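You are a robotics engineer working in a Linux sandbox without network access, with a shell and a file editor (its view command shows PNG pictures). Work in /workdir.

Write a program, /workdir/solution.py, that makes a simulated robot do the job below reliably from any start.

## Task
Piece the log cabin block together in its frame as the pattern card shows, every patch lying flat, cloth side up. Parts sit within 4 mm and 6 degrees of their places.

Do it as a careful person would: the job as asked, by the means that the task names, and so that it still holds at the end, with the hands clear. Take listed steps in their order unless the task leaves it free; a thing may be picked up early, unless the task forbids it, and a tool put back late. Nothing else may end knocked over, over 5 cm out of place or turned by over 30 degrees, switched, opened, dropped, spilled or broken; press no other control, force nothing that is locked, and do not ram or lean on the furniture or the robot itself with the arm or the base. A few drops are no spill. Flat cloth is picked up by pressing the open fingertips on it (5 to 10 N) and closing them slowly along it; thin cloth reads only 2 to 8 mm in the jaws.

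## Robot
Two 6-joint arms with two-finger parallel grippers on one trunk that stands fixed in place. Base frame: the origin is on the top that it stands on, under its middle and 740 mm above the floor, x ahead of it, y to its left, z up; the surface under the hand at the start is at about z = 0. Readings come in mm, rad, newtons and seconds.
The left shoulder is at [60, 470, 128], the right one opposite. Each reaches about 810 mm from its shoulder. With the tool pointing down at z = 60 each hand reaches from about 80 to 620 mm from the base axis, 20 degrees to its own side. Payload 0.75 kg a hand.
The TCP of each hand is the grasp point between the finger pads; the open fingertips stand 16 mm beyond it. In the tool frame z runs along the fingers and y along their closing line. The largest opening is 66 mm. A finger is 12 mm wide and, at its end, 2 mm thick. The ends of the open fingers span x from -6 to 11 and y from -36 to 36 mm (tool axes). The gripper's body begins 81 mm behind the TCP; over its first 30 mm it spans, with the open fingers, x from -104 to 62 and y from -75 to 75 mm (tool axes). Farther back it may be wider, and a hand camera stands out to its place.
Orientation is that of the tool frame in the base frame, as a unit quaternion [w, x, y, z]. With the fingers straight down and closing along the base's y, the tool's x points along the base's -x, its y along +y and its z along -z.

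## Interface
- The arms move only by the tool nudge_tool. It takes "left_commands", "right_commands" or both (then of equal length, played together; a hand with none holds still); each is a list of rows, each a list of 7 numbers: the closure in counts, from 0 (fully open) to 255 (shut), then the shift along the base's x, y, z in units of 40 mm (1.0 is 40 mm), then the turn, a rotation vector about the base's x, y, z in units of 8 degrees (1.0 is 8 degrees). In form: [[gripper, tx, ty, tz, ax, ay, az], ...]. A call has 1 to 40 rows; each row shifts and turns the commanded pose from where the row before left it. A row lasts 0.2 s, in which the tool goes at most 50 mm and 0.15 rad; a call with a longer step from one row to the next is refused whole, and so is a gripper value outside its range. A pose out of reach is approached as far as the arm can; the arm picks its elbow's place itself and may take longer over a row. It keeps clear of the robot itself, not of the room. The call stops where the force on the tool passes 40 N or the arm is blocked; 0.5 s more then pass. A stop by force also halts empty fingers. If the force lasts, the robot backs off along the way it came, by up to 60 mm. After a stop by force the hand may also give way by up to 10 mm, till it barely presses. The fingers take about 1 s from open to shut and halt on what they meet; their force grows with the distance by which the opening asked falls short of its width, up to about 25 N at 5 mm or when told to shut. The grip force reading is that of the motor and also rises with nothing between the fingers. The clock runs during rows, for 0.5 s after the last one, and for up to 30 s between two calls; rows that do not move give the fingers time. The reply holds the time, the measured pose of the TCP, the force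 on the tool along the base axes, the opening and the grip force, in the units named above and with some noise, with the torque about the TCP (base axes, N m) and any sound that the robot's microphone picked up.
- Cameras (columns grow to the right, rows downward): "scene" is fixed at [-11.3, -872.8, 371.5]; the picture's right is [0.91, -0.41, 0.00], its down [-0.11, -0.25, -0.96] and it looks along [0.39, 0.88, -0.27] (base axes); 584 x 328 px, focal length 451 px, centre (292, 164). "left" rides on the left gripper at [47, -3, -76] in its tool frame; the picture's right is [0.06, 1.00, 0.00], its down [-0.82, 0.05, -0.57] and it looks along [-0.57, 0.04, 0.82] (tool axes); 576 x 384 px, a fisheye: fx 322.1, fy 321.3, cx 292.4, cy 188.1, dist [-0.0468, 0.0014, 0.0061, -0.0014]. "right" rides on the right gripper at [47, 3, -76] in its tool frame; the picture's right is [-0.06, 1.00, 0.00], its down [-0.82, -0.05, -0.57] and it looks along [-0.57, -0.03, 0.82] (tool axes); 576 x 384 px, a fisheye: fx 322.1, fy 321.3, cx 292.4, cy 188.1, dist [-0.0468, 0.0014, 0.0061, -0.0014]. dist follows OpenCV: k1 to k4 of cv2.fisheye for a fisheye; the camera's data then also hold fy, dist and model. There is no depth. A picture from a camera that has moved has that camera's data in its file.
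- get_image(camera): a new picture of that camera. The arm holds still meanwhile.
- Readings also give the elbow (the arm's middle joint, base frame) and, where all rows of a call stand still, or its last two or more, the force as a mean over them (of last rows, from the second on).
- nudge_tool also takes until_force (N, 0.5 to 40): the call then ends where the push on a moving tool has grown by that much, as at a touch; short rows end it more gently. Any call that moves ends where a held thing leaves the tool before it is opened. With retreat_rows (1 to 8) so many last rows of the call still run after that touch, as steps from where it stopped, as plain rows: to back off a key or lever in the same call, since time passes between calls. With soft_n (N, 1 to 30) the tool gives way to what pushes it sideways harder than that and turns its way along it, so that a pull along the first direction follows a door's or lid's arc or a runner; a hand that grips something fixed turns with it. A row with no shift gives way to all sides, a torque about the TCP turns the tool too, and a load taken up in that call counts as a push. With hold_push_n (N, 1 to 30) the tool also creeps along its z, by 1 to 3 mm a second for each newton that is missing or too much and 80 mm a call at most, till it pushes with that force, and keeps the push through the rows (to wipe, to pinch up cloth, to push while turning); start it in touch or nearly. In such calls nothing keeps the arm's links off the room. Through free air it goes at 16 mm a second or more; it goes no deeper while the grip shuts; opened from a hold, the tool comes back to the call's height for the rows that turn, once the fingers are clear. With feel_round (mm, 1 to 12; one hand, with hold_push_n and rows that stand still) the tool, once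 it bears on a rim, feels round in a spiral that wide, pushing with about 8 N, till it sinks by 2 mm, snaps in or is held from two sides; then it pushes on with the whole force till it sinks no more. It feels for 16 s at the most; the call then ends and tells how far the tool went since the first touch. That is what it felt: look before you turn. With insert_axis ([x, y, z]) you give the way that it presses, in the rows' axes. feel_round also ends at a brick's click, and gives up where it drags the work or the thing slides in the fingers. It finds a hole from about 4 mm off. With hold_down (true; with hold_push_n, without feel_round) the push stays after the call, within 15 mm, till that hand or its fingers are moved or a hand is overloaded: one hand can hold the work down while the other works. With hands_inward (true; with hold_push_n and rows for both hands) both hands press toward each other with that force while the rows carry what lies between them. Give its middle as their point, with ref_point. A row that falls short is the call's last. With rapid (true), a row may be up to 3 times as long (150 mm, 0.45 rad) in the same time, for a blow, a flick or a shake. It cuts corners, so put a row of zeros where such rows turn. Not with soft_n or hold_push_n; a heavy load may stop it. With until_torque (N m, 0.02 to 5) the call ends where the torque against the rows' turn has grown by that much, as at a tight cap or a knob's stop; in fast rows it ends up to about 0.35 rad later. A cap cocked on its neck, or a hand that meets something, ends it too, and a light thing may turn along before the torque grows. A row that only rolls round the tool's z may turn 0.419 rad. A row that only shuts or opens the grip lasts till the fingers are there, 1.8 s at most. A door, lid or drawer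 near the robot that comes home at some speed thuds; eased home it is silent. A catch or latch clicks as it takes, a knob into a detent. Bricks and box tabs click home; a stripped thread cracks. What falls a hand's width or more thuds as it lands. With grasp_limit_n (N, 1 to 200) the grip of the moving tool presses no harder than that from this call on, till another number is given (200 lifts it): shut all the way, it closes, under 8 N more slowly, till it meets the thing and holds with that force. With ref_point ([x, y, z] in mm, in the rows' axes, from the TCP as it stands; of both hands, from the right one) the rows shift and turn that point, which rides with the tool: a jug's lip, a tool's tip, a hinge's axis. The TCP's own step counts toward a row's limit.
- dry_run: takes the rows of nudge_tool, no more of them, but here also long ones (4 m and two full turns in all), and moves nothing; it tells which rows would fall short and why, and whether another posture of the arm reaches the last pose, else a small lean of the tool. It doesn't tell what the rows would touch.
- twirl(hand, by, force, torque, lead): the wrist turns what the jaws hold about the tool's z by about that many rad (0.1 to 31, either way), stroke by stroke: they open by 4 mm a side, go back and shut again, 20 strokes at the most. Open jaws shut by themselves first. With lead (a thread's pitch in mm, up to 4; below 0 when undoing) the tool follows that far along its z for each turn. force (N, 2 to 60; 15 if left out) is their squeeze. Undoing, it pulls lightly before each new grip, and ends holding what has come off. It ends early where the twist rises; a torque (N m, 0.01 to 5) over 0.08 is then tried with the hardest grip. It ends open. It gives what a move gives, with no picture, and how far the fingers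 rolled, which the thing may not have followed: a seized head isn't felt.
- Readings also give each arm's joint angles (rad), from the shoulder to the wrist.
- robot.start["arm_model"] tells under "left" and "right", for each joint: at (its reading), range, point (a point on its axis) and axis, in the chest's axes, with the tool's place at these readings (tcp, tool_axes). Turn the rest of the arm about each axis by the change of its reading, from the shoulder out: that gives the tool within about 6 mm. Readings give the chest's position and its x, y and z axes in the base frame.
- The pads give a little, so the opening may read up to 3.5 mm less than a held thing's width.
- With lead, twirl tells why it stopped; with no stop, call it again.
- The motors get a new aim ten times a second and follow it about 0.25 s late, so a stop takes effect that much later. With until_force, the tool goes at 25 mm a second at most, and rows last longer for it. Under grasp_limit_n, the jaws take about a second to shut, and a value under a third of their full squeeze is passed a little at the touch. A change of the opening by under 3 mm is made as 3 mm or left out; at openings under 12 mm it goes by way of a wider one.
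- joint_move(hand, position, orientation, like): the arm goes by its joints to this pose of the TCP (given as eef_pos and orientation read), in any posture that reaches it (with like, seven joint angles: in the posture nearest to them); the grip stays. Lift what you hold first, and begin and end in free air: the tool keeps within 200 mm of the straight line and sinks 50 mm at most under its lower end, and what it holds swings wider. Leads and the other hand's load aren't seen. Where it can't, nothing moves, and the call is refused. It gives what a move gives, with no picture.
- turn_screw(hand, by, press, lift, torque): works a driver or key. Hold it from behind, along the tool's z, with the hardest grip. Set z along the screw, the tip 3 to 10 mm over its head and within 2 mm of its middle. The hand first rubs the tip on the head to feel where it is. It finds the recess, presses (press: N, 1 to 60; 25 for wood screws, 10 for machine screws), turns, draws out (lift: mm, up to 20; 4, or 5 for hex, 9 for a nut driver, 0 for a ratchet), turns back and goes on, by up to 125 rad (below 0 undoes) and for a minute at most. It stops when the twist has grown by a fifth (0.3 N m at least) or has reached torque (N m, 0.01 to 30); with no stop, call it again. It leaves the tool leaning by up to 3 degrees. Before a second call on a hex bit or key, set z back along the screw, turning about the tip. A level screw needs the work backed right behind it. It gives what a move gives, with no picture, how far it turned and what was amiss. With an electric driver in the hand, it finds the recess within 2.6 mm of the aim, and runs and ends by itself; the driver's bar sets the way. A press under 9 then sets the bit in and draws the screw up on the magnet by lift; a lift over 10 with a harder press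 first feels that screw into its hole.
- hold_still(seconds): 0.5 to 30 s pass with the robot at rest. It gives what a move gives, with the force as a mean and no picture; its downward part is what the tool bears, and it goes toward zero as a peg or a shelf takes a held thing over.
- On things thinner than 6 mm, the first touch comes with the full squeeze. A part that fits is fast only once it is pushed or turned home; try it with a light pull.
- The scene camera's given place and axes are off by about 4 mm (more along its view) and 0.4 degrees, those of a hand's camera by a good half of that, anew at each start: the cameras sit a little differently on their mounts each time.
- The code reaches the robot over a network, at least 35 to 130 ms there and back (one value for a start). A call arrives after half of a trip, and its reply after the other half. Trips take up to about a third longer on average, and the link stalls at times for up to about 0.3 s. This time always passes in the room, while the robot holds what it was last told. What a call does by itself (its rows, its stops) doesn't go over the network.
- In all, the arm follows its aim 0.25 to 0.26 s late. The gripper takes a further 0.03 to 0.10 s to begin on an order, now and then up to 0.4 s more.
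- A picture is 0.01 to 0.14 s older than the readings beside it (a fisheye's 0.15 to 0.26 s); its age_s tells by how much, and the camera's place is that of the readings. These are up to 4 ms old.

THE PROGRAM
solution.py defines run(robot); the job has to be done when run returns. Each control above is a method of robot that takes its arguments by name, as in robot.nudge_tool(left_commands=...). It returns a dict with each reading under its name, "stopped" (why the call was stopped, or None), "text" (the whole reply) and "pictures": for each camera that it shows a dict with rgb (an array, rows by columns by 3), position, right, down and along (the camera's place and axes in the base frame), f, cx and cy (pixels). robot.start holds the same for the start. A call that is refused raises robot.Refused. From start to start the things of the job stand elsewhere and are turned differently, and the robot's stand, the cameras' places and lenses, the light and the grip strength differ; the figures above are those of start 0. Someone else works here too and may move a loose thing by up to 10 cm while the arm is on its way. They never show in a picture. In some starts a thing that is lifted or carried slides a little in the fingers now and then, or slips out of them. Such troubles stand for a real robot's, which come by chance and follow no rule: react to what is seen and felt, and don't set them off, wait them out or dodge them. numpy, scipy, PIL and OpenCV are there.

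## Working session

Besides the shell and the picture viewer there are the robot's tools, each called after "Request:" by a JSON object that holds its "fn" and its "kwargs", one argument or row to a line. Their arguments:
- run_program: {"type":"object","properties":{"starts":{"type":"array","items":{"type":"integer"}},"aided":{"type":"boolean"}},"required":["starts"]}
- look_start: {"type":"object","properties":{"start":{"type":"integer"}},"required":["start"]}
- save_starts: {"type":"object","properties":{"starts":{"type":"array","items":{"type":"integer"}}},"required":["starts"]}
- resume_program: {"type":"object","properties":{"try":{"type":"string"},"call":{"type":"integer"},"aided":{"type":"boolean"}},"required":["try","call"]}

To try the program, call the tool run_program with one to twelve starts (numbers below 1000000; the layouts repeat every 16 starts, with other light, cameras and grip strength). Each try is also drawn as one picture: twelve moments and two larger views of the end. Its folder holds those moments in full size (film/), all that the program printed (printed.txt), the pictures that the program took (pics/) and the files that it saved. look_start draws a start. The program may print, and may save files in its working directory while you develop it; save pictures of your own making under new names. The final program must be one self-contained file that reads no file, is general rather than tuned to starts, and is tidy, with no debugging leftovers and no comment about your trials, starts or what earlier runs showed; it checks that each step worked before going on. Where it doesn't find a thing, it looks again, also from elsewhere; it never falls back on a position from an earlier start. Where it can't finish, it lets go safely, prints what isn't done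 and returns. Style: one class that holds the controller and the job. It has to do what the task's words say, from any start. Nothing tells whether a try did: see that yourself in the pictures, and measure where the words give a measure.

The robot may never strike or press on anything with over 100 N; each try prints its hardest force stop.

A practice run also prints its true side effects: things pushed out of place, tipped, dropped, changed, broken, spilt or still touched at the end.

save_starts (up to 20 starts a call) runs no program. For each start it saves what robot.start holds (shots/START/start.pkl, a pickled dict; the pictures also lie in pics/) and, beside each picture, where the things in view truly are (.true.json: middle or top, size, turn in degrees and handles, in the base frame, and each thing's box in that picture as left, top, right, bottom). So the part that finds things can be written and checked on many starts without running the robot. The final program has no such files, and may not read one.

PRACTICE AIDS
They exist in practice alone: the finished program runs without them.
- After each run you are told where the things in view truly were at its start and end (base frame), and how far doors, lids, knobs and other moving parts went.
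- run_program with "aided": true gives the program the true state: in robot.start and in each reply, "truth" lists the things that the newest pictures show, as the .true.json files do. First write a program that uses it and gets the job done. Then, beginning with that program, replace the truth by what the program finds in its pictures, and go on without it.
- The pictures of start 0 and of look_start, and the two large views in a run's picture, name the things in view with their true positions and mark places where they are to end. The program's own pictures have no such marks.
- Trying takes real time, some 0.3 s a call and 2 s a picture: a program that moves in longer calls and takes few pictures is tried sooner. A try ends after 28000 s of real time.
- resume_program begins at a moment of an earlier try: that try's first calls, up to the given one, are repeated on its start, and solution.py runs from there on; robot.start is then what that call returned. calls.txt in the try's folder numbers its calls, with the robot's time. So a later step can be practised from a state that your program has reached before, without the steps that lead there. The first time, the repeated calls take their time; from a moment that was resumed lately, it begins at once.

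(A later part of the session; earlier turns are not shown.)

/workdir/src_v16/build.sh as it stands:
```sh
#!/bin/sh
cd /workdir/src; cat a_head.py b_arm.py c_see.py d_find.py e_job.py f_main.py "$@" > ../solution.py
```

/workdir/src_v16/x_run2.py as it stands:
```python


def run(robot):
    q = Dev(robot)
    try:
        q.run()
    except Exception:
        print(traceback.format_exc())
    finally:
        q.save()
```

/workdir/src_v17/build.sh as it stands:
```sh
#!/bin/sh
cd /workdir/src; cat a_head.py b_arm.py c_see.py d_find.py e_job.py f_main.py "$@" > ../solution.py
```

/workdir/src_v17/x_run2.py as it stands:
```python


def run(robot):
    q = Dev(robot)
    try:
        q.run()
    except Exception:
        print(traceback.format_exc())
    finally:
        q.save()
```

```bash
cd /workdir; cat src/e_job.py
```

```text
    # ---------------------------------------------------------------- planning

    def heights(self, points, without, level=np.inf):
        """The height of whatever lies at these places, but for one patch and what lies above its level."""
        above = np.r_[points[:, :2].mean(0), 1e5]
        directions = np.c_[points[:, :2], np.full(len(points), THICK)] - above
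        directions /= np.linalg.norm(directions, axis=1, keepdims=True)
        boxes = [box for box in self.boxes() if box.body is not without and box.pose[0][2] < level + 5]
        heights = above[2] + directions[:, 2] * cast(above, directions, boxes)[2]
        return heights + BEVEL[2] * (heights > FLOOR + 2)

    def finger_room(self, pose, opening, patch):
        """How far the hand, from shut on a patch to this opening, keeps above everything else."""
        section = [(y, TIP[2]) for y in np.linspace(patch.half[1] + 0.5, opening / 2 + 3, 6)]
        section += [(opening / 2 + 3 + up / 2, TIP[2] - up) for up in (8, 16, 32)]
        points = [(x, y, z) for x in (-5, 0, 4, 8, 13) for y, z in section]
        points += [(x, opening / 2 + 30, -52) for x in (-28, 0, 28)]
        points = carry(pose, np.vstack([points, np.multiply(points, (1, -1, 1)), HAND_BODY]))
        return (points[:, 2] - self.heights(points, patch)).min()

    @staticmethod
    def holds(patch):
        """Ways to hold a patch: their cost, the opening and the tool's pose in the patch's axes."""
        alongs = [along for along in (0, -12, 12, -24, 24) if abs(along) < patch.half[0] - 12]
        grips = ((0, 19, GRIP_DEPTH), (1.5, 8, GRIP_DEPTH), (4, 8, GRIP_DEPTH - 3))
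        for lean, along, (cost, play, depth) in itertools.product(np.radians(range(-25, 26, 5)), alongs, grips):
            axes = tool_axes(0, lean)
            tip = np.array([along, 0, patch.half[2] - depth + 2 * abs(np.sin(lean))])
            yield SimpleNamespace(cost=cost + (lean / 0.26) ** 2 + (along / 15) ** 2,
                                  opening=2 * patch.half[1] + play, pose=(tip - axes @ TIP, axes))

    def effort(self, arm, patch, pose, hold, opening=None):
        """The strain of holding a patch so at a pose; with an opening, the fingers need room for it."""
        tool = compose(pose, hold.pose)
        strain = self.strain(arm, tool, opening or FULL_OPENING)
        return np.inf if strain < np.inf and opening and self.finger_room(tool, opening, patch) < 1 else strain

    def stance(self, arm, patch, pose, hold, taking):
        """The least effort among a patch's look-alike turns at a pose, and that turn."""
        spins = np.arange(0, 2 * np.pi - 0.1, np.pi / 2 if patch.half[0] == patch.half[1] else np.pi)
        return min((self.effort(arm, patch, spun(pose, spin), hold, taking and hold.opening), spin) for spin in spins)

    def can_take(self, patch, pose):
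        """Whether a hand gets its fingers round a patch at this pose, in an ordinary way."""
        return any(self.stance(arm, patch, pose, hold, True)[0] < np.inf
                   for arm in self.arms for hold in self.holds(patch) if hold.cost < 2.5)

    def cheapest(self, arm, patch, start, goals):
        """For each goal, the arm's cheapest way to move the patch there from the start."""
        takes = [(hold, *self.stance(arm, patch, start, hold, start is patch.pose)) for hold in self.holds(patch)]
        takes.sort(key=lambda take: take[0].cost + take[1])
        for goal in goals:
            best = SimpleNamespace(cost=np.inf)
            for hold, strain, spin in takes:
                if hold.cost + strain >= best.cost or np.linalg.norm(goal[0] - arm.shoulder) > 700:
                    break
                end_strain, end_spin = self.stance(arm, patch, goal, hold, False)
                if hold.cost + strain + end_strain < best.cost:
                    best = SimpleNamespace(cost=hold.cost + strain + end_strain, arm=arm, hold=hold, spin=spin,
                                           goal=spun(goal, end_spin), finish=self.lay)
            yield best

    def surroundings(self, patch, pose, margin=FINGER_ROOM):
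        """The heights under a patch at this pose and within a margin round it."""
        grid = lattice(np.linspace(-1, 1, 4 + 2 * patch.cells), np.linspace(-1, 1, 5), 0)
        points = carry(pose, grid * (patch.half + margin))
        return np.maximum(self.heights(points, patch), FLOOR * self.on_bracket(points))

    def free_spots(self, patch, poses, margin=FINGER_ROOM):
        """The poses among these at which the patch has the table or the frame's floor to itself."""
        for pose in poses:
            heights = self.surroundings(patch, pose, margin)
            if np.ptp(heights) < 1 and heights.max() < FLOOR + 1:
                yield raised(pose, heights.mean())

    def shared_spots(self, patch):
        """Free spots between the two arms."""
        grid = lattice(range(-14, 12), range(-20, 21), range(0, 180, 45)) * [PITCH / 2, PITCH / 2, np.radians(1)]
        poses = [compose(self.frame.pose, lying(patch, *spot)) for spot in grid]
        return list(self.free_spots(patch, [pose for pose in poses if abs(pose[0][1]) < 140]))

    def slot_pose(self, patch):
        return compose(self.frame.pose, lying(patch, *patch.slot, FLOOR))

    def plan(self, patch):
        """A patch's next move: to its slot, or first to where the other arm can take it; or None."""
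        slot = self.slot_pose(patch)
        moves = [next(self.cheapest(arm, patch, patch.pose, [slot])) for arm in self.arms]
        if min(move.cost for move in moves) > 3:
            spots = self.shared_spots(patch)
            onward = np.min([[move.cost for move in self.cheapest(arm, patch, slot, spots)]
                             for arm in self.arms], axis=0)
            for arm in self.arms:
                for move, rest in zip(self.cheapest(arm, patch, patch.pose, spots), onward):
                    move.cost, move.finish = move.cost + rest + 3, self.set_down
                    moves.append(move)
        best = min(moves, key=by_cost)
        return best if best.cost < np.inf else None

    @staticmethod
    def drawn_back(tilted, distance):
        """A tilted patch's pose, moved level by this distance toward the hand that holds it."""
        return tilted[0] + distance * tilted[1][:, 2] * [1, 1, 0] / np.sin(ROLL), tilted[1]

    def plan_roll(self, patch):
        """The move that stands a patch on an edge, its side at +y turning to the top; or None."""
        tilt = turn([ROLL, 0, 0])
        edge = (np.array([0, 0, np.abs(tilt[2]) @ patch.half - patch.half[2]]), tilt)
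        best = SimpleNamespace(cost=np.inf)
        for arm in self.arms:
            grid = lattice(range(250, 501, 50), arm.shoulder[1] * np.linspace(0.4, 1.2, 7), AROUND)
            goals = [compose(spot, edge) for spot in self.free_spots(patch, [lying(patch, *spot) for spot in grid])]
            for spin in (0, np.pi):
                start = spun(patch.pose, spin)
                take, hold = min(((hold.cost + self.effort(arm, patch, start, hold, hold.opening), hold)
                                  for hold in self.holds(patch)), key=lambda option: option[0])
                for goal in goals:
                    cost = take + np.linalg.norm(goal[0] - patch.pose[0]) / 300
                    if cost < best.cost:
                        cost += max(self.effort(arm, patch, spun(pose, spin), hold, 2 * patch.half[1] + 2)
                                    for pose in (goal, self.drawn_back(goal, 24)))
                    if cost < best.cost:
                        best = SimpleNamespace(cost=cost, arm=arm, hold=hold, spin=spin, goal=spun(goal, spin),
                                               finish=self.roll_over)
        return best if best.cost < np.inf else None

    def plan_drag(self, points, shift):
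        """The easiest way to press on one of these points of a patch's top and draw it along by a shift."""
        options = []
        for arm, point, yaw, lean in itertools.product(self.arms, points, AROUND, np.radians(range(-30, 41, 10))):
            slip = 0.7 if lean else 0.15  # only upright fingers bear on their pads
            stroke, axes = shift * min(1 / (1 - slip), WIDTH / np.hypot(*shift)), tool_axes(yaw, lean)
            pose = point - np.r_[slip * stroke / 2, 0] - axes @ TIP, axes
            cost = (self.strain(arm, pose, 0) + 8 * slip + (lean / 0.26) ** 2 + np.linalg.norm(point - points[0]) / 40
                    + (arm is not self.active) + 0.2 * abs(wrap(yaw - heading_of(self.tool(arm)), 2 * np.pi)))
            options.append(SimpleNamespace(cost=cost, arm=arm, pose=pose, stroke=stroke, shift=(1 - slip) * stroke))
        return min(options, key=by_cost)

    def in_frame(self, pose):
        return compose(invert(self.frame.pose), pose)

    def outward(self, patch):
        """The step by which a patch is to lie outside its slot, to leave room for those to come inside it."""
        if all(self.seated(other) for other in self.patches if other.cells < patch.cells or other.cells == 1):
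            return np.zeros(2)
        place, half = np.array(patch.slot[:2]), np.abs(about_z(patch.slot[2]) @ patch.half)[:2]
        rounds = np.round(np.abs(place) / PITCH).astype(int)
        return np.sign(place) * np.take(OUTWARD, rounds) * (half < PITCH / 2)

    def squared(self, patch, place, axes):
        """The pose of a patch at this place on the frame's floor, square with the frame and nearest to these axes."""
        yaw = np.pi / 2 * round((yaw_of(axes) - yaw_of(self.frame.pose[1])) / (np.pi / 2))
        return compose(self.frame.pose, lying(patch, *place, yaw, FLOOR))

    def way_in(self, patch, axes):
        """Where a patch goes down between its neighbours, and where it is then to lie."""
        place = np.array(patch.slot[:2])
        half = np.abs(about_z(patch.slot[2]) @ patch.half)[:2]
        low, high = half - INNER, INNER - half
        for other in self.patches:
            if other is not patch and other.pose is not None:
                points = carry(self.in_frame(other.pose), corners(other.half))[:, :2]
                first, last = points.min(0), points.max(0)
                for axis, across in ((0, 1), (1, 0)):
                    if max(first[across] - place[across], place[across] - last[across]) < half[across] - 6:
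                        if first[axis] + last[axis] < 2 * place[axis]:
                            low[axis] = max(low[axis], last[axis] + half[axis])
                        else:
                            high[axis] = min(high[axis], first[axis] - half[axis])
        home, poses = place + self.outward(patch), []
        for gap, stray in ((4.0, 4.0), (0.5, 2.2)):
            gap = np.minimum(gap, (high - low) / 2)
            spot = np.clip(np.clip(home, low + gap, high - gap), place - stray, place + stray)
            poses.append(self.squared(patch, spot, axes))
        return poses

    def misplacement(self, patch):
        """How far a patch is shifted (in the frame's axes) and turned from its slot."""
        position, axes = self.in_frame(patch.pose)
        period = np.pi / 2 if patch.cells == 1 else np.pi
        return position[:2] - patch.slot[:2], abs(wrap(yaw_of(axes) - patch.slot[2], period))

    def seated(self, patch):
        """Whether a patch is known to lie flat in its slot."""
        if patch.pose is None or patch.unsure or patch.holder or patch.up != "cloth":
            return False
        (shift, angle), flat = self.misplacement(patch), self.flat_pose(patch)
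        return flat is not None and flat[0][2] < THICK + 1 and np.hypot(*shift) < 3.5 and angle < np.radians(4.5)

    def neat(self, patch):
        """Whether a seated patch may be left alone: it lies well, and leaves room for those to come inside it."""
        (shift, angle), outward = self.misplacement(patch), self.outward(patch)
        wanted = np.hypot(*outward)
        lack = wanted - shift @ outward / wanted + angle * patch.half[0] if wanted else 0
        is_last = patch.cells == 1 or any(self.seated(other) for other in self.patches if other.cells < patch.cells)
        return patch.drags > 3 or np.hypot(*shift) < 2.8 and (lack < 1.7 or is_last or patch.drags > 1)

    # ---------------------------------------------------------------- handling

    def pick(self, patch, move):
        """Look at a patch closely, bring the fingers down round it and take it."""
        arm = move.arm

        def grip_pose(above):
            return compose(spun(patch.pose, move.spin), raised(move.hold.pose, above))

        def check(doubt):
            self.loosen(patch, doubt * RESTING)
            if not self.look(arm, patch):
                self.lose(patch, "is not where it was")

        patch.balks += 1
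        self.face([arm], patch.pose[0], 160 + patch.half[0], heading_of(grip_pose(0)), 0.5)
        check(2.0)
        self.set_opening(arm, move.hold.opening)
        self.travel(arm, self.within_reach(arm, grip_pose(GRIP_DEPTH + 20)))
        check(0.7)
        margin = min(3, move.hold.opening / 2 - patch.half[1] - 2)
        self.settle(arm, grip_pose(GRIP_DEPTH + 6), 0.7 * margin, 3, tries=3)
        patch.unsure = True
        self.land(arm, grip_pose(0), 1.5)
        self.set_opening(arm, 0)
        opening = arm.opening
        if abs(opening - 2 * patch.half[1] + 1.5) > 4:
            self.set_opening(arm, max(opening + 6, move.hold.opening))
            self.lose(patch, f"measures {opening} mm between the fingers")
        position, axes = compose(invert(self.tool(arm)), spun(patch.pose, move.spin))
        position[1] = 0
        self.put(patch, (position, about_y(np.arctan2(-axes[2, 0], axes[0, 0]))), (1, 0.6, 0.5, 0.02, 0.02, 0.015))
        patch.holder, patch.balks, arm.load = arm, 0, patch

    def watch(self, patch, doubt):
        """Measure how a patch sits in the fingers; it may have slid."""
        view, fits = self.snap(patch.holder), []
        for wider in (doubt, 4, 9):
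            self.loosen(patch, wider * HELD)
            fits.append(self.match(view))
            if self.confirms(fits[-1], patch):
                return self.keep(fits[-1])
        if not self.confirms(fits[0], patch, ends=patch.cells == 1, least=0.35):
            raise Trouble(f"the {patch.name} patch is not seen in the fingers")
        return self.keep(fits[0])

    @staticmethod
    def holding(patch, pose, lift):
        """The tool's pose that has the held patch so high over a pose."""
        return compose(raised(pose, lift), invert(patch.pose))

    def bring_over(self, patch, pose):
        """Carry the held patch to above a pose."""
        lift = CARRY_HEIGHT - carry(pose, corners(patch.half))[:, 2].min()
        self.travel(patch.holder, self.within_reach(patch.holder, self.holding(patch, pose, lift)))

    def let_go(self, patch):
        """Open the fingers a little and draw them up."""
        arm, (position, axes) = patch.holder, self.pose_of(patch)
        patch.holder = arm.load = None
        self.put(patch, lying(patch, *position[:2], yaw_of(axes), self.heights(position[None], patch)[0]), RESTING)
        self.set_opening(arm, 2 * patch.half[1] + 7)
        self.glide(arm, raised(self.tool(arm), 14))
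        arm.grip = 0
        self.rise(arm)

    def set_down(self, patch, pose):
        """Put the held patch down at a free spot."""
        self.bring_over(patch, pose)
        self.settle(patch.holder, self.holding(patch, pose, 12), 3, 3, tries=2)
        self.settle(patch.holder, self.holding(patch, pose, 1.5), 3, 1.5, tries=2)
        self.let_go(patch)

    def roll_over(self, patch, pose):
        """Stand the held patch on its edge; as the hand draws back, the upper finger pushes it over."""
        arm = patch.holder
        self.bring_over(patch, pose)
        self.watch(patch, 2.0)
        self.settle(arm, self.holding(patch, pose, 8), 3, 2, tries=3)
        self.land(arm, self.holding(patch, pose, 0), 3)
        steps = [self.holding(patch, self.drawn_back(pose, distance), -3) for distance in (0, 11, 24)]
        self.glide(arm, steps[0], learn=False)
        patch.roll_axis = np.cross([0, 0, 1], pose[1][:, 2])
        self.forget(patch, self.drawn_back(pose, 10)[0])
        self.set_opening(arm, 2 * patch.half[1] + 3)
        for step in steps[1:]:
            self.glide(arm, step, learn=False)
        self.rise(arm)

    def lay(self, patch, goal):
        """Let the held patch into its slot: a long one with one end first, up to the wall there."""
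        arm, slide = patch.holder, 2.5 * (patch.cells > 2)
        entry, rest = self.way_in(patch, goal[1])

        def tipped(end, along, lift, rise=0.0):
            pivot, axes = patch.half * [end, 0, -1], about_y(end * rise / (2 * patch.half[0]))
            return self.holding(patch, compose(entry, (pivot - axes @ pivot + [end * along, 0, 0], axes)), lift)

        end = min((1, -1), key=lambda end: self.strain(arm, tipped(end, 0, 0, THICK), WIDTH, 0))
        self.bring_over(patch, entry)
        for doubt, margin in ((2.0, 1.5), (0.8, 0.7)):
            self.watch(patch, doubt)
            entry, rest = self.way_in(patch, goal[1])
            self.settle(arm, tipped(end, -slide, THICK + 4), margin, 2, tries=5)
        lift = max(1.2, 1.5 - self.finger_room(self.holding(patch, rest, 0), WIDTH + 7, patch))
        if slide:
            for along, rise in ((-slide, THICK + 3 - lift), (slide, THICK + 3 - lift), (slide, 0)):
                self.glide(arm, tipped(end, along, lift, rise), learn=False)
        else:
            self.settle(arm, tipped(end, 0, lift), 2.5, 2, tries=2)
        self.settle(arm, self.holding(patch, rest, lift), 0.7, 1.2, tries=4)
        self.let_go(patch)
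        for other in self.patches:
            other.waiting = False
            if self.seated(other):
                self.loosen(other, 0.5 * RESTING / [1, 1, 5, 1, 1, other.cells])

    def stroke(self, arm, pose, stroke):
        """From just above a pose, press the fingertips down, draw them along level and lift them."""
        depth = np.clip(PRESS * softness(arm, arm.joints), 1.5, 8)
        for deeper in (0, 1.5, 3):
            self.glide(arm, raised(pose, -depth - deeper), learn=False)
            if arm.force[2] > PRESS:
                break
        pressed, lead = self.tool(arm), np.zeros(2)
        for _ in range(6):
            rest = stroke - (carry(self.tool(arm), TIP) - carry(pressed, TIP))[:2]
            if rest @ stroke < 0.3 * np.hypot(*stroke):
                break
            lead += rest
            self.glide(arm, shifted(pressed, np.r_[lead, -depth, 0, 0, 0]), learn=False)
        self.glide(arm, raised(self.tool(arm), 12), learn=False)

    def drag(self, patch, points, shift):
        """Draw a patch along under the shut fingertips, which press on one of these points."""
        move, patch.balks = self.plan_drag(points, shift), 0
        if move.cost == np.inf:
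            raise Trouble(f"no hand reaches the {patch.name} patch")
        arm = move.arm
        self.take_turn(arm)
        self.rise(arm)
        self.set_opening(arm, 0)
        self.travel(arm, self.within_reach(arm, raised(move.pose, 35)))
        self.look(arm)
        patch.unsure = True
        self.land(arm, raised(move.pose, 5), 1.5)
        self.stroke(arm, move.pose, move.stroke)
        patch.pose = shifted(patch.pose, np.r_[move.shift, 0, 0, 0, 0])
        self.rise(arm)

    @staticmethod
    def press_points(patch):
        """The middle of a patch's top and a point toward each end, in its own axes."""
        return lattice(np.array([0, -0.7, 0.7]) * (patch.half[0] - 13), 0, patch.half[2])

    def ease_in(self, patch):
        """Draw a patch that lies a little off, or is caught on an edge, into its slot."""
        points, patch.drags = self.press_points(patch), patch.drags + 1
        tops, axes = carry(patch.pose, points), patch.pose[1]
        if self.flat_pose(patch) is None:
            shift = (carry(self.way_in(patch, axes)[1], points) - tops)[0, :2]
            return self.drag(patch, tops[:1], shift + 2.5 * axes[:2, 2] / np.hypot(*axes[:2, 2]))
        shifts = (carry(self.squared(patch, patch.slot[:2] + self.outward(patch), axes), points) - tops)[:, :2]
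        worst = np.argmax(np.hypot(*shifts.T) + [1, 0, 0])
        self.drag(patch, tops[[worst]], shifts[worst])

    def ease_out(self, patch):
        """Draw a patch that the fingers cannot get round toward a place where they can."""
        def drawback(shift):
            poses = [shifted(patch.pose, np.r_[steps * shift, 0, 0, 0, 0]) for steps in (1, 2.5)]
            far = min(np.linalg.norm(poses[0][0] - arm.shoulder * [1, 0.7, 0] - [260, 0, 0]) for arm in self.arms)
            barred = sum(not self.can_take(patch, pose) for pose in poses)
            return self.surroundings(patch, poses[0]).sum() + far + 100 * barred

        shift = min((20 * about_z(angle)[:2, 0] for angle in AROUND), key=drawback)
        tops = carry(patch.pose, self.press_points(patch))
        if self.plan_drag(tops, shift).cost > 8:  # only its rim may be within easy reach
            tops = carry(patch.pose, lattice((0, -1, 1), (0, -1, 1), 1) * (patch.half - [5, 5, 0]))
        self.drag(patch, tops, shift)
```

```bash
cd /workdir; cat src/f_main.py src/g_run.py; sed -n 106,160p src/d_find.py; sed -n 18,58p src/c_see.py
```

```text
    # ----------------------------------------------------------------- the job

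    def put_aside(self, patch):
        """Put a held patch down at a free spot, or failing that where it is."""
        arm, hold = patch.holder, SimpleNamespace(pose=invert(patch.pose))
        spots = [(*self.stance(arm, patch, spot, hold, False), spot) for spot in self.shared_spots(patch)]
        strain, spin, spot = min(spots, key=lambda option: option[0], default=(np.inf, 0, None))
        if strain < np.inf:
            with reported():
                self.set_down(patch, spun(spot, spin))
        if patch.holder:
            position, axes = self.pose_of(patch)
            base = self.surroundings(patch, (position, axes)).max()
            self.set_down(patch, lying(patch, *position[:2], yaw_of(axes), base))

    def free_hands(self):
        """After a trouble: put down what is still held, and lift the fingers clear."""
        for arm in self.arms:
            if arm.load:
                self.put_aside(arm.load)
            self.rise(arm)

    def advance(self, patch):
        """Take the next step that brings a patch nearer to lying in its slot."""
        if patch.pose is None:
            self.find(patch)
        elif not patch.unsure:
            shift, angle = self.misplacement(patch)
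            near = np.hypot(*shift) < 10 and angle < 0.2 and patch.pose[0][2] < FLOOR + THICK + 5
            if patch.up != "cloth":
                near, move = False, self.plan_roll(patch)
            else:
                move = None if near and (self.flat_pose(patch) or patch.tries % 2) else self.plan(patch)
            if move is None and not (near or patch.waiting) and self.can_take(patch, patch.pose):
                patch.waiting = True
            elif move is None or patch.balks > 1:
                (self.ease_in if near else self.ease_out)(patch)
            else:
                self.pick(patch, move)
                move.finish(patch, move.goal)
        if patch.unsure and patch.pose is not None:
            self.measure(patch)

    def urgency(self, patch):
        """A lost patch comes first, then one that lies on others; one that waits for room comes last."""
        return np.inf if patch.pose is None else max(self.pose_of(patch)[0][2], 22) * (not patch.waiting)

    def sew(self):
        """Work on the patches from the outermost inward, till none is left."""
        while True:
            todo = [patch for patch in reversed(self.patches)
                    if patch.tries < 24 and not (self.seated(patch) and self.neat(patch))]
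            if not todo:
                return
            patch = max(todo, key=self.urgency)
            patch.tries += 1
            with reported():
                self.free_hands()
                self.advance(patch)

    def inspect(self):
        """Look the block over from two sides; a patch that shows in neither view is in doubt."""
        laid, fits = [patch for patch in self.patches if self.seated(patch)], []
        for patch in laid:
            self.loosen(patch, RESTING)
        for heading in (0.8, -0.8):
            fits.append(self.look(self.face(self.arms, self.frame.pose[0] + [0, 0, THICK], 300, heading, 0.3)))
        for patch in laid:
            patch.unsure = not any(fit and self.confirms(fit, patch) for fit in fits)
        return all(self.seated(patch) and self.neat(patch) for patch in laid)

    def survey(self):
        """Learn the arms' errors, read the card and find the frame and every patch."""
        left, right = self.arms
        self.read_card(left, self.calibrate(left))
        self.calibrate(right)
        for station in STATIONS:
            with reported():
                self.scan(station)
        for patch in reversed(self.patches):
            if patch.pose is None:
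                with reported():
                    self.find(patch)

    def withdraw(self):
        """Let go, fold both arms back, and say what is not done."""
        for _ in range(2):
            with reported():
                self.free_hands()
        for arm in self.arms:
            with reported():
                self.park(arm)
        undone = [patch.name for patch in self.patches if not self.seated(patch)]
        print("Not in place: " + ", ".join(undone) if undone else "The block is pieced together.")

    def run(self):
        """Do the job; however it ends, the hands are left empty and clear of the work."""
        try:
            with reported():
                self.survey()
                for _ in range(3):
                    self.sew()
                    if self.inspect():
                        break
        finally:
            self.withdraw()


def run(robot):
    Quilter(robot).run()
        return best

    def find_frame(self, arm):
        """Look over the middle of the table till the frame shows."""
        for heading, (x, y) in itertools.product((-1.0, 0.7), ((350, 0), (350, 140), (350, -140), (220, 0))):
            score, pose = self.sight_frame(self.snap(self.face([arm], np.array([x, y, 0]), 380, heading, 0.3)))
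            if score > 0.55:
                return self.put(self.frame, pose, (40, 40, 0.1, 0.001, 0.001, 0.2))
        raise Trouble("the frame is not found")

    def first_fit(self, arm, heading):
        """Fit an arm's errors to one view of the frame, which is known only roughly; returns that view."""
        view = self.snap(self.face([arm], self.frame.pose[0], 380, heading, 0.3))
        if not self.find_fingertips(view):
            raise Trouble(f"the {arm.name} camera does not make out the fingertips")
        guess = twist_to(self.frame.pose, self.sight_frame(view)[1])
        guess[5] = wrap(guess[5], np.pi / 2)
        fits = [self.match(view, guess + offset) for offset in lattice((0, -14, 14), (0, -14, 14), 0, 0, 0, 0)]
        best = max(fits, key=lambda fit: fit.share)
        if best.share < 0.6:
            raise Trouble(f"the {arm.name} camera's picture does not fit the frame")
        self.keep(best)
        return view

    def calibrate(self, arm):
        """Learn the arm's errors from views all round the frame; returns the table's colour in its camera."""
        side, is_first = np.sign(arm.shoulder[1]), self.frame.pose is None
        for start in (-1.0, -0.3, -1.7, 1.2):
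            with reported():
                arm.errors = AS_READ.copy()
                self.doubt[arm.index] = self.doubt[:, arm.index] = 0
                self.doubt[arm.index, arm.index] = np.diag(ARM_DOUBT ** 2)
                if is_first:
                    self.find_frame(arm)
                view = self.first_fit(arm, side * start)
                fits = [self.look(self.face([arm], self.frame.pose[0], 300, side * heading, slant), share=0.65)
                        for heading, slant in ((0.7, 0.3), (-2.6, 0.4), (2.1, 0.0))]
                if fits.count(None) < 2:
                    return view.table
        raise Trouble(f"the {arm.name} arm's errors could not be learnt")

    def read_card(self, arm, table):
        """Find the pattern card behind the frame, and read each patch's slot from its drawing."""
        def best_card(point, feet):
            view = self.snap(self.face([arm], point, 430, 0, 0.9))
            view.table = table
            foot = self.sight_card(view, feet).foot
            near = lattice(range(-12, 13, 3), range(-12, 13, 3), np.radians(range(-6, 7, 2)))
            return self.sight_card(view, foot + near)

        for ahead, aside in itertools.product((300, 220), (0, 150, -150)):
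            x, y, _ = self.frame.pose[0] + [ahead, aside, 0]
            feet = [x, y, 0] + lattice(range(-220, 60, 12), range(-220, 220, 12), np.radians(range(-24, 25, 8)))
            with reported():
                best = best_card(np.array([x, y + DRAWING_AT[1], 100]), feet)
                axes = about_z(quarter * np.pi / 2)
                rim = compose(frame, (axes @ [(INNER + OUTER) / 2, 0, THICK / 2], axes))
                half = np.array([(OUTER - INNER) / 2, OUTER, THICK / 2]) - BEVEL
                scene.append(box(rim, half, painted(RIM_COLOUR), self.frame, frame[0]))
            half = (INNER + 0.3, INNER + 0.3, FLOOR)
            scene.append(box(frame, half, painted(FLOOR_COLOUR), self.frame, frame[0]))
        for patch in self.patches:
            if patch.pose is not None:
                pose, arm = shifted(patch.pose, change[patch.index]), patch.holder
                if arm:
                    pose = compose(tool_pose(arm, arm.joints, arm.errors + change[arm.index]), pose)
                scene.append(box(pose, patch.half - patch.bevel, patch.colours, patch, pose[0]))
        return scene

    def put(self, body, pose, doubt):
        """Give a body a fresh pose, with the spread of each of its six figures."""
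        body.pose = pose
        self.doubt[body.index] = self.doubt[:, body.index] = 0
        self.loosen(body, doubt)

    def loosen(self, body, doubt):
        """Let a body shift and turn by this much more, along and about its own axes."""
        spread = np.kron(np.eye(2), body.pose[1]) * doubt
        self.doubt[body.index, body.index] += spread @ spread.T

    def pose_of(self, patch):
        return compose(self.tool(patch.holder), patch.pose) if patch.holder else patch.pose

    @staticmethod
    def forget(patch, place):
        """All that is known of a patch now is that it should lie near this place."""
        patch.hints, patch.pose = [SimpleNamespace(cost=0, place=place)], None
        if patch.holder:
            patch.holder.load = patch.holder = None

    def lose(self, patch, why):
        """Give up a patch's pose, and the step that needed it."""
        self.forget(patch, self.pose_of(patch)[0])
        raise Trouble(f"the {patch.name} patch {why}")

    def snap(self, arm):
```

```bash
cd /workdir/src; ./build.sh x_dev1.py x_run2.py; cd ..; python3 -c "import solution"; cp -r src src_v18
```

```text
(no output)
```

Request:
{"fn": "run_program", "kwargs": {
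  "starts": [97,106],
  "aided": true
}}

```text
start 97: the program ran to its end; ended at 894 s after 502 calls; force stops 0; side effects: none; picture: runs/040_start97/film.png
truly, at the start (base frame, mm): red patch square middle [397.0, 136.0, 9.0], turned -163.0 degrees; cream patch square middle [248.0, -490.0, 9.0], turned 178.0 degrees; yellow patch strip middle [477.0, 89.0, 9.0], turned -42.0 degrees; green patch strip middle [329.0, -507.0, 9.0], turned -2.0 degrees; teal patch strip middle [449.0, -271.0, 9.0], turned 76.0 degrees; pink patch strip middle [384.0, 367.0, 9.0], turned 5.0 degrees; white patch strip middle [298.0, -247.0, 9.0], turned -3.0 degrees; blue patch strip middle [240.0, 196.0, 9.0], turned 133.0 degrees; purple patch strip middle [213.0, 335.0, 9.0], turned -29.0 degrees; orange patch strip middle [511.0, -489.0, 9.0], turned -105.0 degrees; beige patch strip middle [430.0, 249.0, 9.0], turned -14.0 degrees; brown patch strip middle [276.0, -348.0, 9.0], turned -14.0 degrees; black patch strip middle [261.0, 63.0, 9.0], turned -3.0 degrees; block frame middle [360.0, -95.0, 9.0], turned -90.0 degrees; peg board middle [335.0, 830.0, 12.0], turned -90.0 degrees
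truly, at the end (base frame, mm): red patch square middle [361.0, -93.0, 17.0], turned 0.0 degrees; cream patch square middle [360.0, -122.0, 17.0], turned -90.0 degrees; yellow patch strip middle [390.0, -109.0, 17.0], turned -90.0 degrees; green patch strip middle [374.0, -65.0, 17.0], turned 0.0 degrees; teal patch strip middle [331.0, -94.0, 17.0], turned 90.0 degrees; pink patch strip middle [360.0, -152.0, 17.0], turned 180.0 degrees; white patch strip middle [418.0, -108.0, 17.0], turned 90.0 degrees; blue patch strip middle [376.0, -36.0, 17.0], turned 0.0 degrees; purple patch strip middle [303.0, -93.0, 17.0], turned 90.0 degrees; orange patch strip middle [360.0, -179.0, 17.0], turned -180.0 degrees; beige patch strip middle [446.0, -108.0, 17.0], turned -90.0 degrees; brown patch strip middle [373.0, -9.0, 17.0], turned 180.0 degrees; black patch strip middle [275.0, -93.0, 17.0], turned -90.0 degrees; peg board middle [335.0, 830.0, 12.0], turned -90.0 degrees
the beige patch is not where it was
The block is pieced together.

start 106: the program ran to its end; ended at 775 s after 447 calls; force stops 0; side effects: none; picture: runs/040_start106/film.png
truly, at the start (base frame, mm): red patch square middle [136.0, 260.0, 9.0], turned -38.0 degrees; cream patch square middle [396.0, -290.0, 9.0], turned 103.0 degrees; yellow patch strip middle [248.0, 275.0, 9.0], turned 155.0 degrees; green patch strip middle [325.0, -409.0, 9.0], turned -14.0 degrees; teal patch strip middle [462.0, -322.0, 9.0], turned 81.0 degrees; pink patch strip middle [334.0, 494.0, 9.0], turned -166.0 degrees; white patch strip middle [330.0, -190.0, 9.0], turned -4.0 degrees; blue patch strip middle [412.0, 202.0, 9.0], turned 46.0 degrees; purple patch strip middle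 [217.0, 400.0, 9.0], turned -40.0 degrees; orange patch strip middle [230.0, -306.0, 9.0], turned 0.0 degrees; beige patch strip middle [383.0, 328.0, 9.0], turned 175.0 degrees; brown patch strip middle [253.0, -245.0, 9.0], turned 0.0 degrees; black patch strip middle [199.0, 188.0, 9.0], turned 177.0 degrees; block frame middle [310.0, 5.0, 9.0], turned -90.0 degrees; pattern card middle [621.0, -24.0, 133.0], turned -85.0 degrees
truly, at the end (base frame, mm): red patch square middle [310.0, 5.0, 17.0], turned -89.0 degrees; cream patch square middle [310.0, -24.0, 17.0], turned -177.0 degrees; yellow patch strip middle [340.0, -9.0, 17.0], turned 91.0 degrees; green patch strip middle [325.0, 35.0, 17.0], turned 180.0 degrees; teal patch strip middle [281.0, 5.0, 17.0], turned 90.0 degrees; pink patch strip middle [310.0, -53.0, 17.0], turned 0.0 degrees; white patch strip middle [368.0, -8.0, 17.0], turned 90.0 degrees; blue patch strip middle [324.0, 63.0, 17.0], turned 0.0 degrees; purple patch strip middle [253.0, 5.0, 17.0], turned 90.0 degrees; orange patch strip middle [311.0, -80.0, 17.0], turned 0.0 degrees; beige patch strip middle [396.0, -8.0, 17.0], turned -90.0 degrees; brown patch strip middle [322.0, 90.0, 17.0], turned -180.0 degrees; black patch strip middle [225.0, 5.0, 17.0], turned 90.0 degrees
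the beige patch is not where it was
the left arm cannot reach [255.  -9.  51.]
The block is pieced together.
```

```bash
cd /workdir/dev; cat acc.py; python3 acc.py 40; cat key.sh; grep -n "cannot reach" -B25 -A25 ../runs/040_start106/say.txt | cut -c1-220
```

```text
import re,sys,glob,numpy as np
SL=dict(black=(-84,0),brown=(14,84),beige=(84,-14),orange=(0,-84),purple=(-56,0),blue=(14,56),white=(56,-14),pink=(0,-56),teal=(-28,0),green=(14,28),yellow=(28,-14),cream=(0,-28),red=(0,0))
import pickle
np.set_printoptions(suppress=True, linewidth=200, precision=2)
E={k:[] for k in SL}; T={k:[] for k in SL}
for d in sum((sorted(glob.glob('/workdir/runs/%03d_start*'%int(a))) for a in sys.argv[1:]),[]):
    try: txt=open(d+'/say.txt').read()
    except FileNotFoundError: continue
    fr=np.array(pickle.load(open(d+'/log.pkl','rb'))[-1]['truth']['block']['centre'][:2]); row=[]
    for m in re.finditer(r'END (\w+) cloth est .*? off \[(.*?)\] \| true \[(.*?)\]',txt):
        n=m.group(1); e=np.array(m.group(2).split(),float); t=np.array(m.group(3).split(','),float)[:2]-fr-SL[n]
        if np.hypot(*t)<10: E[n].append(e); T[n].append(t); row.append((np.hypot(*t),np.hypot(*e),n))
    print(d[-12:],' '.join('%s %.1f/%.1f'%(n,t,e) for t,e,n in sorted(row)[::-1][:4]),'drags',txt.count('DRAG'))
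for k in SL:
    e,t=np.array(E[k]),np.array(T[k]); print('%-7s'%k,'true mean',t.mean(0),'sd',t.std(0),'| est-true mean',(e-t).mean(0),'sd',(e-t).std(0))
040_start106 brown 2.2/2.0 white 2.2/1.4 green 2.2/1.3 beige 2.2/1.1 drags 0
/040_start97 blue 2.2/2.7 purple 2.2/2.4 pink 2.2/1.6 brown 2.2/1.6 drags 2
black   true mean [-1.5  0.5] sd [0.5 0.5] | est-true mean [0.6 0.3] sd [0.5 0.4]
brown   true mean [-2.  1.] sd [0. 0.] | est-true mean [ 0.3  -0.55] sd [0.3  0.25]
beige   true mean [1.5 0.5] sd [0.5 0.5] | est-true mean [-0.55 -0.25] sd [0.55 0.15]
orange  true mean [ 0. -1.] sd [1. 0.] | est-true mean [-0.5 -0.6] sd [0.8 0.3]
purple  true mean [-1.5  0.5] sd [0.5 0.5] | est-true mean [-0.45 -0.25] sd [0.55 0.65]
blue    true mean [0.5 2. ] sd [0.5 0. ] | est-true mean [ 0.25 -0.35] sd [0.75 0.15]
white   true mean [1.5 0.5] sd [0.5 0.5] | est-true mean [ 0.15 -0.5 ] sd [0.75 0.6 ]
pink    true mean [-0.5 -2. ] sd [0.5 0. ] | est-true mean [0.15 0.2 ] sd [0.85 0.2 ]
teal    true mean [-1.5  0. ] sd [0.5 0. ] | est-true mean [ 0.45 -0.4 ] sd [0.65 0.1 ]
green   true mean [0.  1.5] sd [1.  0.5] | est-true mean [ 0.1 -0.8] sd [0.5 0.1]
yellow  true mean [ 1.5 -0.5] sd [0.5 0.5] | est-true mean [0.25 0.  ] sd [0.25 0.3 ]
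cream   true mean [-0.5 -0.5] sd [0.5 0.5] | est-true mean [ 0.1  -0.45] sd [0.5  0.35]
red     true mean [0.  0.5] sd [0.  0.5] | est-true mean [ 0.05 -0.55] sd [0.45 0.25]
#!/bin/sh
# key lines of a log: key.sh 017_start2 [from-call [to-call]]
python3 - "$@" <<'P'
import sys,re
a=sys.argv[1:]; lo=int(a[1]) if len(a)>1 else 0; hi=int(a[2]) if len(a)>2 else 1e9
n=0; trials=[]; last=None; rep=0
for l in open(f'/workdir/runs/{a[0]}/say.txt'):
    l=l.rstrip(); m=re.match(r'\[\d+ #(\d+)\]',l)
    if m: n=int(m.group(1))
    if not lo<=n<=hi: continue
    if '  trial' in l: trials.append((float(l.split('-> ')[1].split()[0]),l)); continue
    if re.search(r'  travel|  settle|  glide| match |  guesses|  sight|BELIED|WATCH|FOUND|  card| END ',l): continue
    if trials:
        trials.sort(); print(trials[0][1].split('] ',1)[1]); other=[t for t in trials if t[1].split('trial')[1][:9]!=trials[0][1].split('trial')[1][:9]]
        if other: print(other[0][1].split('] ',1)[1])
        trials=[]
    l=re.sub(r"np.float64|array|'name': '[a-z ]*', |'size': \[[^\]]*\], |, 'foot.*| err \[.*",'',l); l=re.sub(r'\.0\b','',l); l=re.sub(r'(?<=\d)\.(?=[ \]])','',l); l=re.sub(' +',' ',l)[:150]
    if l==last or l.startswith('STOP') and False: rep+=1; continue
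    last=l; print(l)
P
184-[337 #172]   settle True (-0.1 -0.4 0.1|3)
185-[337 #173] match r dcam [-0.  -0.1  0. ] [ 0. -0. -0.] sh83 bei:8--- bro:8--- fra:-9-9 ora:87-8 whi:79-8
186-[337 #173] WATCH orange cloth est [305.6 -78.2  39. ] yaw 0.2 tilt 0.4 held [ 3.7 -0.2 15.8] | true [308.0, -77.0, 39.0] 0.0 tilt 0 err [-2.4 -1.2 -0. ]
187-[339 #175]   settle True (0.6 -0.7 -0.0|-4) (-0.3 0.3 -0.1|-5)
188-[340 #176]   glide [1.3 0.2 1.7] [4. 0. 2.] [-2.7, -3.2, -0.6]
189-[341 #177]   glide [-2.3  1.8  1.6] [-3.  6.  5.] [-3.8, -3.3, 0.9]
190-[342 #178]   glide [-0.5  0.  -0.2] [0. 5. 1.] [2.9, 4.2, -0.8]
191-[343 #179]   settle True (0.1 0.1 -1.1|1)
192-[346 #183] match r dcam [-0.1 -0.3 -0.5] [ 0.  2. -1.] sh86 bei:988- bro:8--- fra:8888 ora:98-8 whi:79-7
193-[353 #184]   travel r [ 358. -126.  164.] err [ 1.5 -0.2  2.3] [  6. -10.   1.]
194-[353 #185] match r dcam [-0.8 -0.6 -0.9] [ 2.  1. -1.] sh84 bei:999- bla:8798 bro:9-9- fra:8678 ora:9998 red:89-- whi:89-9 yel:9886
195-[353 #185] MEASURED orange cloth est [308.3 -81.3  17.1] yaw 0.0 tilt 0.0 off [ 0.1 -1.2] | true [311.0, -80.0, 17.0] 0.0 tilt 0 err [-2.7 -1.3  0.1]
196-[353 #185] ==== purple left cost 0.6 lay lean -5 [ 5.35  0.   16.47] 46.0 [252.   4.  17.] 0.2s
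197-[359 #186]   travel r [ 302. -468.  258.] err [ 1.8  1.5 -0.1] [1. 0. 6.]
198-[362 #187]   travel l [191. 428. 145.] err [-0.1  0.   1.5] [ 4. -1.  3.]
199-[362 #188] match l dcam [-0.2 -0.1  0.2] [-1. -0. -1.] sh83 blu:87-- bro:99-- fra:--98 pur:7897 yel:7898
200-[366 #190]   travel l [220. 395.  55.] err [-0.4 -0.6  1.8] [ 0. -3. -3.]
201-[366 #191] match l dcam [-0.1  0.1 -0.3] [-0. -2. -0.] sh78 blu:-3-- pin:-98- pur:799- red:-7-2 yel:4-9-
202-[367 #192]   settle True (0.6 -0.2 0.0|-2)
203-[368 #193]   settle True (0.7 0.5 0.3|2)
204-[376 #196]   travel l [254.  -3.  79.] err [-0.5 -1.3 -1.1] [ 7. -0.  0.]
205-[376 #197] match l dcam [-0.3 -0.9  0. ] [ 1.  0. -2.] sh60 bei:99-9 bla:8--- bro:6--- fra:---8 ora:0--- pur:02-0 whi:43-0
206-[376 #197] match l dcam [-0.3 -1.   0. ] [ 1.  0. -2.] sh64 bei:99-9 bla:8--- bro:8--- fra:---8 ora:0--- pur:41-0 whi:43-0
207-[376 #197] match l dcam [-0.2 -1.   0.1] [ 1.  1. -2.] sh84 bei:99-9 bla:87-- bro:5--- fra:---8 ora:0--- pur:87-8 whi:79--
208-[376 #197] WATCH purple cloth est [253.6  -0.4  62.9] yaw -90.3 tilt 30.1 held [ 1.8  0.1 16.2] | true [256.0, 0.0, 62.0] -90.0 tilt 31 err [-2.4 -0.4  0.9]
209:PRINT the left arm cannot reach [255.  -9.  51.]
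210-[383 #199]   travel l [121.  66.  77.] err [ 0.6 -0.2  0.9] [ 2.  3. -0.]
211-[385 #200]   settle True (-1.1 0.7 1.6|7)
212-[386 #201]   settle True (-0.4 0.3 1.1|2)
213-[389 #205] match l dcam [-0.2 -0.4 -0.3] [-0. -1. -0.] sh71 bla:08-- fra:--37 pur:8897 red:7-69 yel:-5--
214-[395 #206]   travel l [126. 136. 161.] err [ 1.  -2.1  0.5] [ 1. -2.  0.]
215-[395 #207] match l dcam [-0.6  0.3  0. ] [-1. -1. -1.] sh82 bei:-9-- bla:68-- fra:5888 ora:87-6 pur:9899 red:6948 yel:9797
216-[395 #207] MEASURED purple cloth est [111.3  75.1   9. ] yaw -45.0 tilt 0.0 | true [114.0, 76.0, 9.0] -45.0 tilt 0 err [-2.7 -0.9  0. ]
217-[395 #207] ==== purple left cost 2.8 lay lean -15 [19.93  0.   15.65] 46.0 [252.   4.  17.] 0.2s
218-[402 #208]   travel l [ 98. 134. 135.] err [-0.3 -0.   0.2] [-7. -2.  5.]
219-[402 #209] match l dcam [-0.4 -0.7  0.4] [ 1.  1. -1.] sh80 bla:88-6 blu:866- cre:88-- fra:8988 ora:888- pur:8469 tea:77-- whi:7988 yel:-79-
220-[406 #211]   travel l [126.  61.  52.] err [ 0.9  0.6 -1. ] [ 1. -0.  4.]
221-[406 #212] match l dcam [-0.5  0.1  0.1] [ 1. -0. -2.] sh85 bla:88-- fra:7-88 pur:87-8
222-[408 #213]   settle True (-0.4 -0.4 1.0|-1)
223-[409 #214]   settle True (-0.1 -0.7 0.2|-2)
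224-[418 #217]   travel l [255.  23.  81.] err [-0.  -1.4  1.4] [-8. -5.  1.]
225-[418 #218] match l dcam [ 0.1 -0.1 -0.1] [0. 0. 0.] sh83 bei:98-- bla:8-7- fra:---8 pur:76-4
226-[418 #218] match l dcam [ 0.1 -0.1 -0.1] [0. 0. 0.] sh83 bei:98-- bla:8-7- fra:---8 pur:76-4
227-[418 #218] match l dcam [ 0.  -0.1 -0.1] [0. 0. 0.] sh83 bei:98-- bla:8-7- fra:---8 pur:76-4
228-[418 #218] WATCH purple cloth est [255.2   1.9  65.5] yaw 90.0 tilt 1.0 held [15.8  0.3 20. ] | true [257.0, 3.0, 65.0] 90.0 tilt 1 err [-1.8 -1.1  0.5]
229-[420 #219]   settle True (-0.0 -0.9 0.2|3)
230-[420 #220] match l dcam [ 0.6 -0.   0.3] [-1.  1. -1.] sh82 bei:-8-- bla:888- bro:--6- fra:---8 pur:77-5
231-[420 #220] WATCH purple cloth est [254.9   0.3  39.1] yaw 90.1 tilt 0.2 held [16.2  0.3 19.9] | true [257.0, 2.0, 38.0] 90.0 tilt 0 err [-2.1 -1.7  1.1]
232-[422 #222]   settle True (0.5 -0.8 -0.1|1) (0.3 -0.5 -0.1|1)
233-[424 #223]   glide [1.5 0.4 0.9] [ 2. -5.  1.] [2.0, -3.3, -1.3]
234-[424 #224]   glide [ 0.5 -1.1  1.5] [-2. -5. -0.] [1.3, -4.3, -0.4]
```

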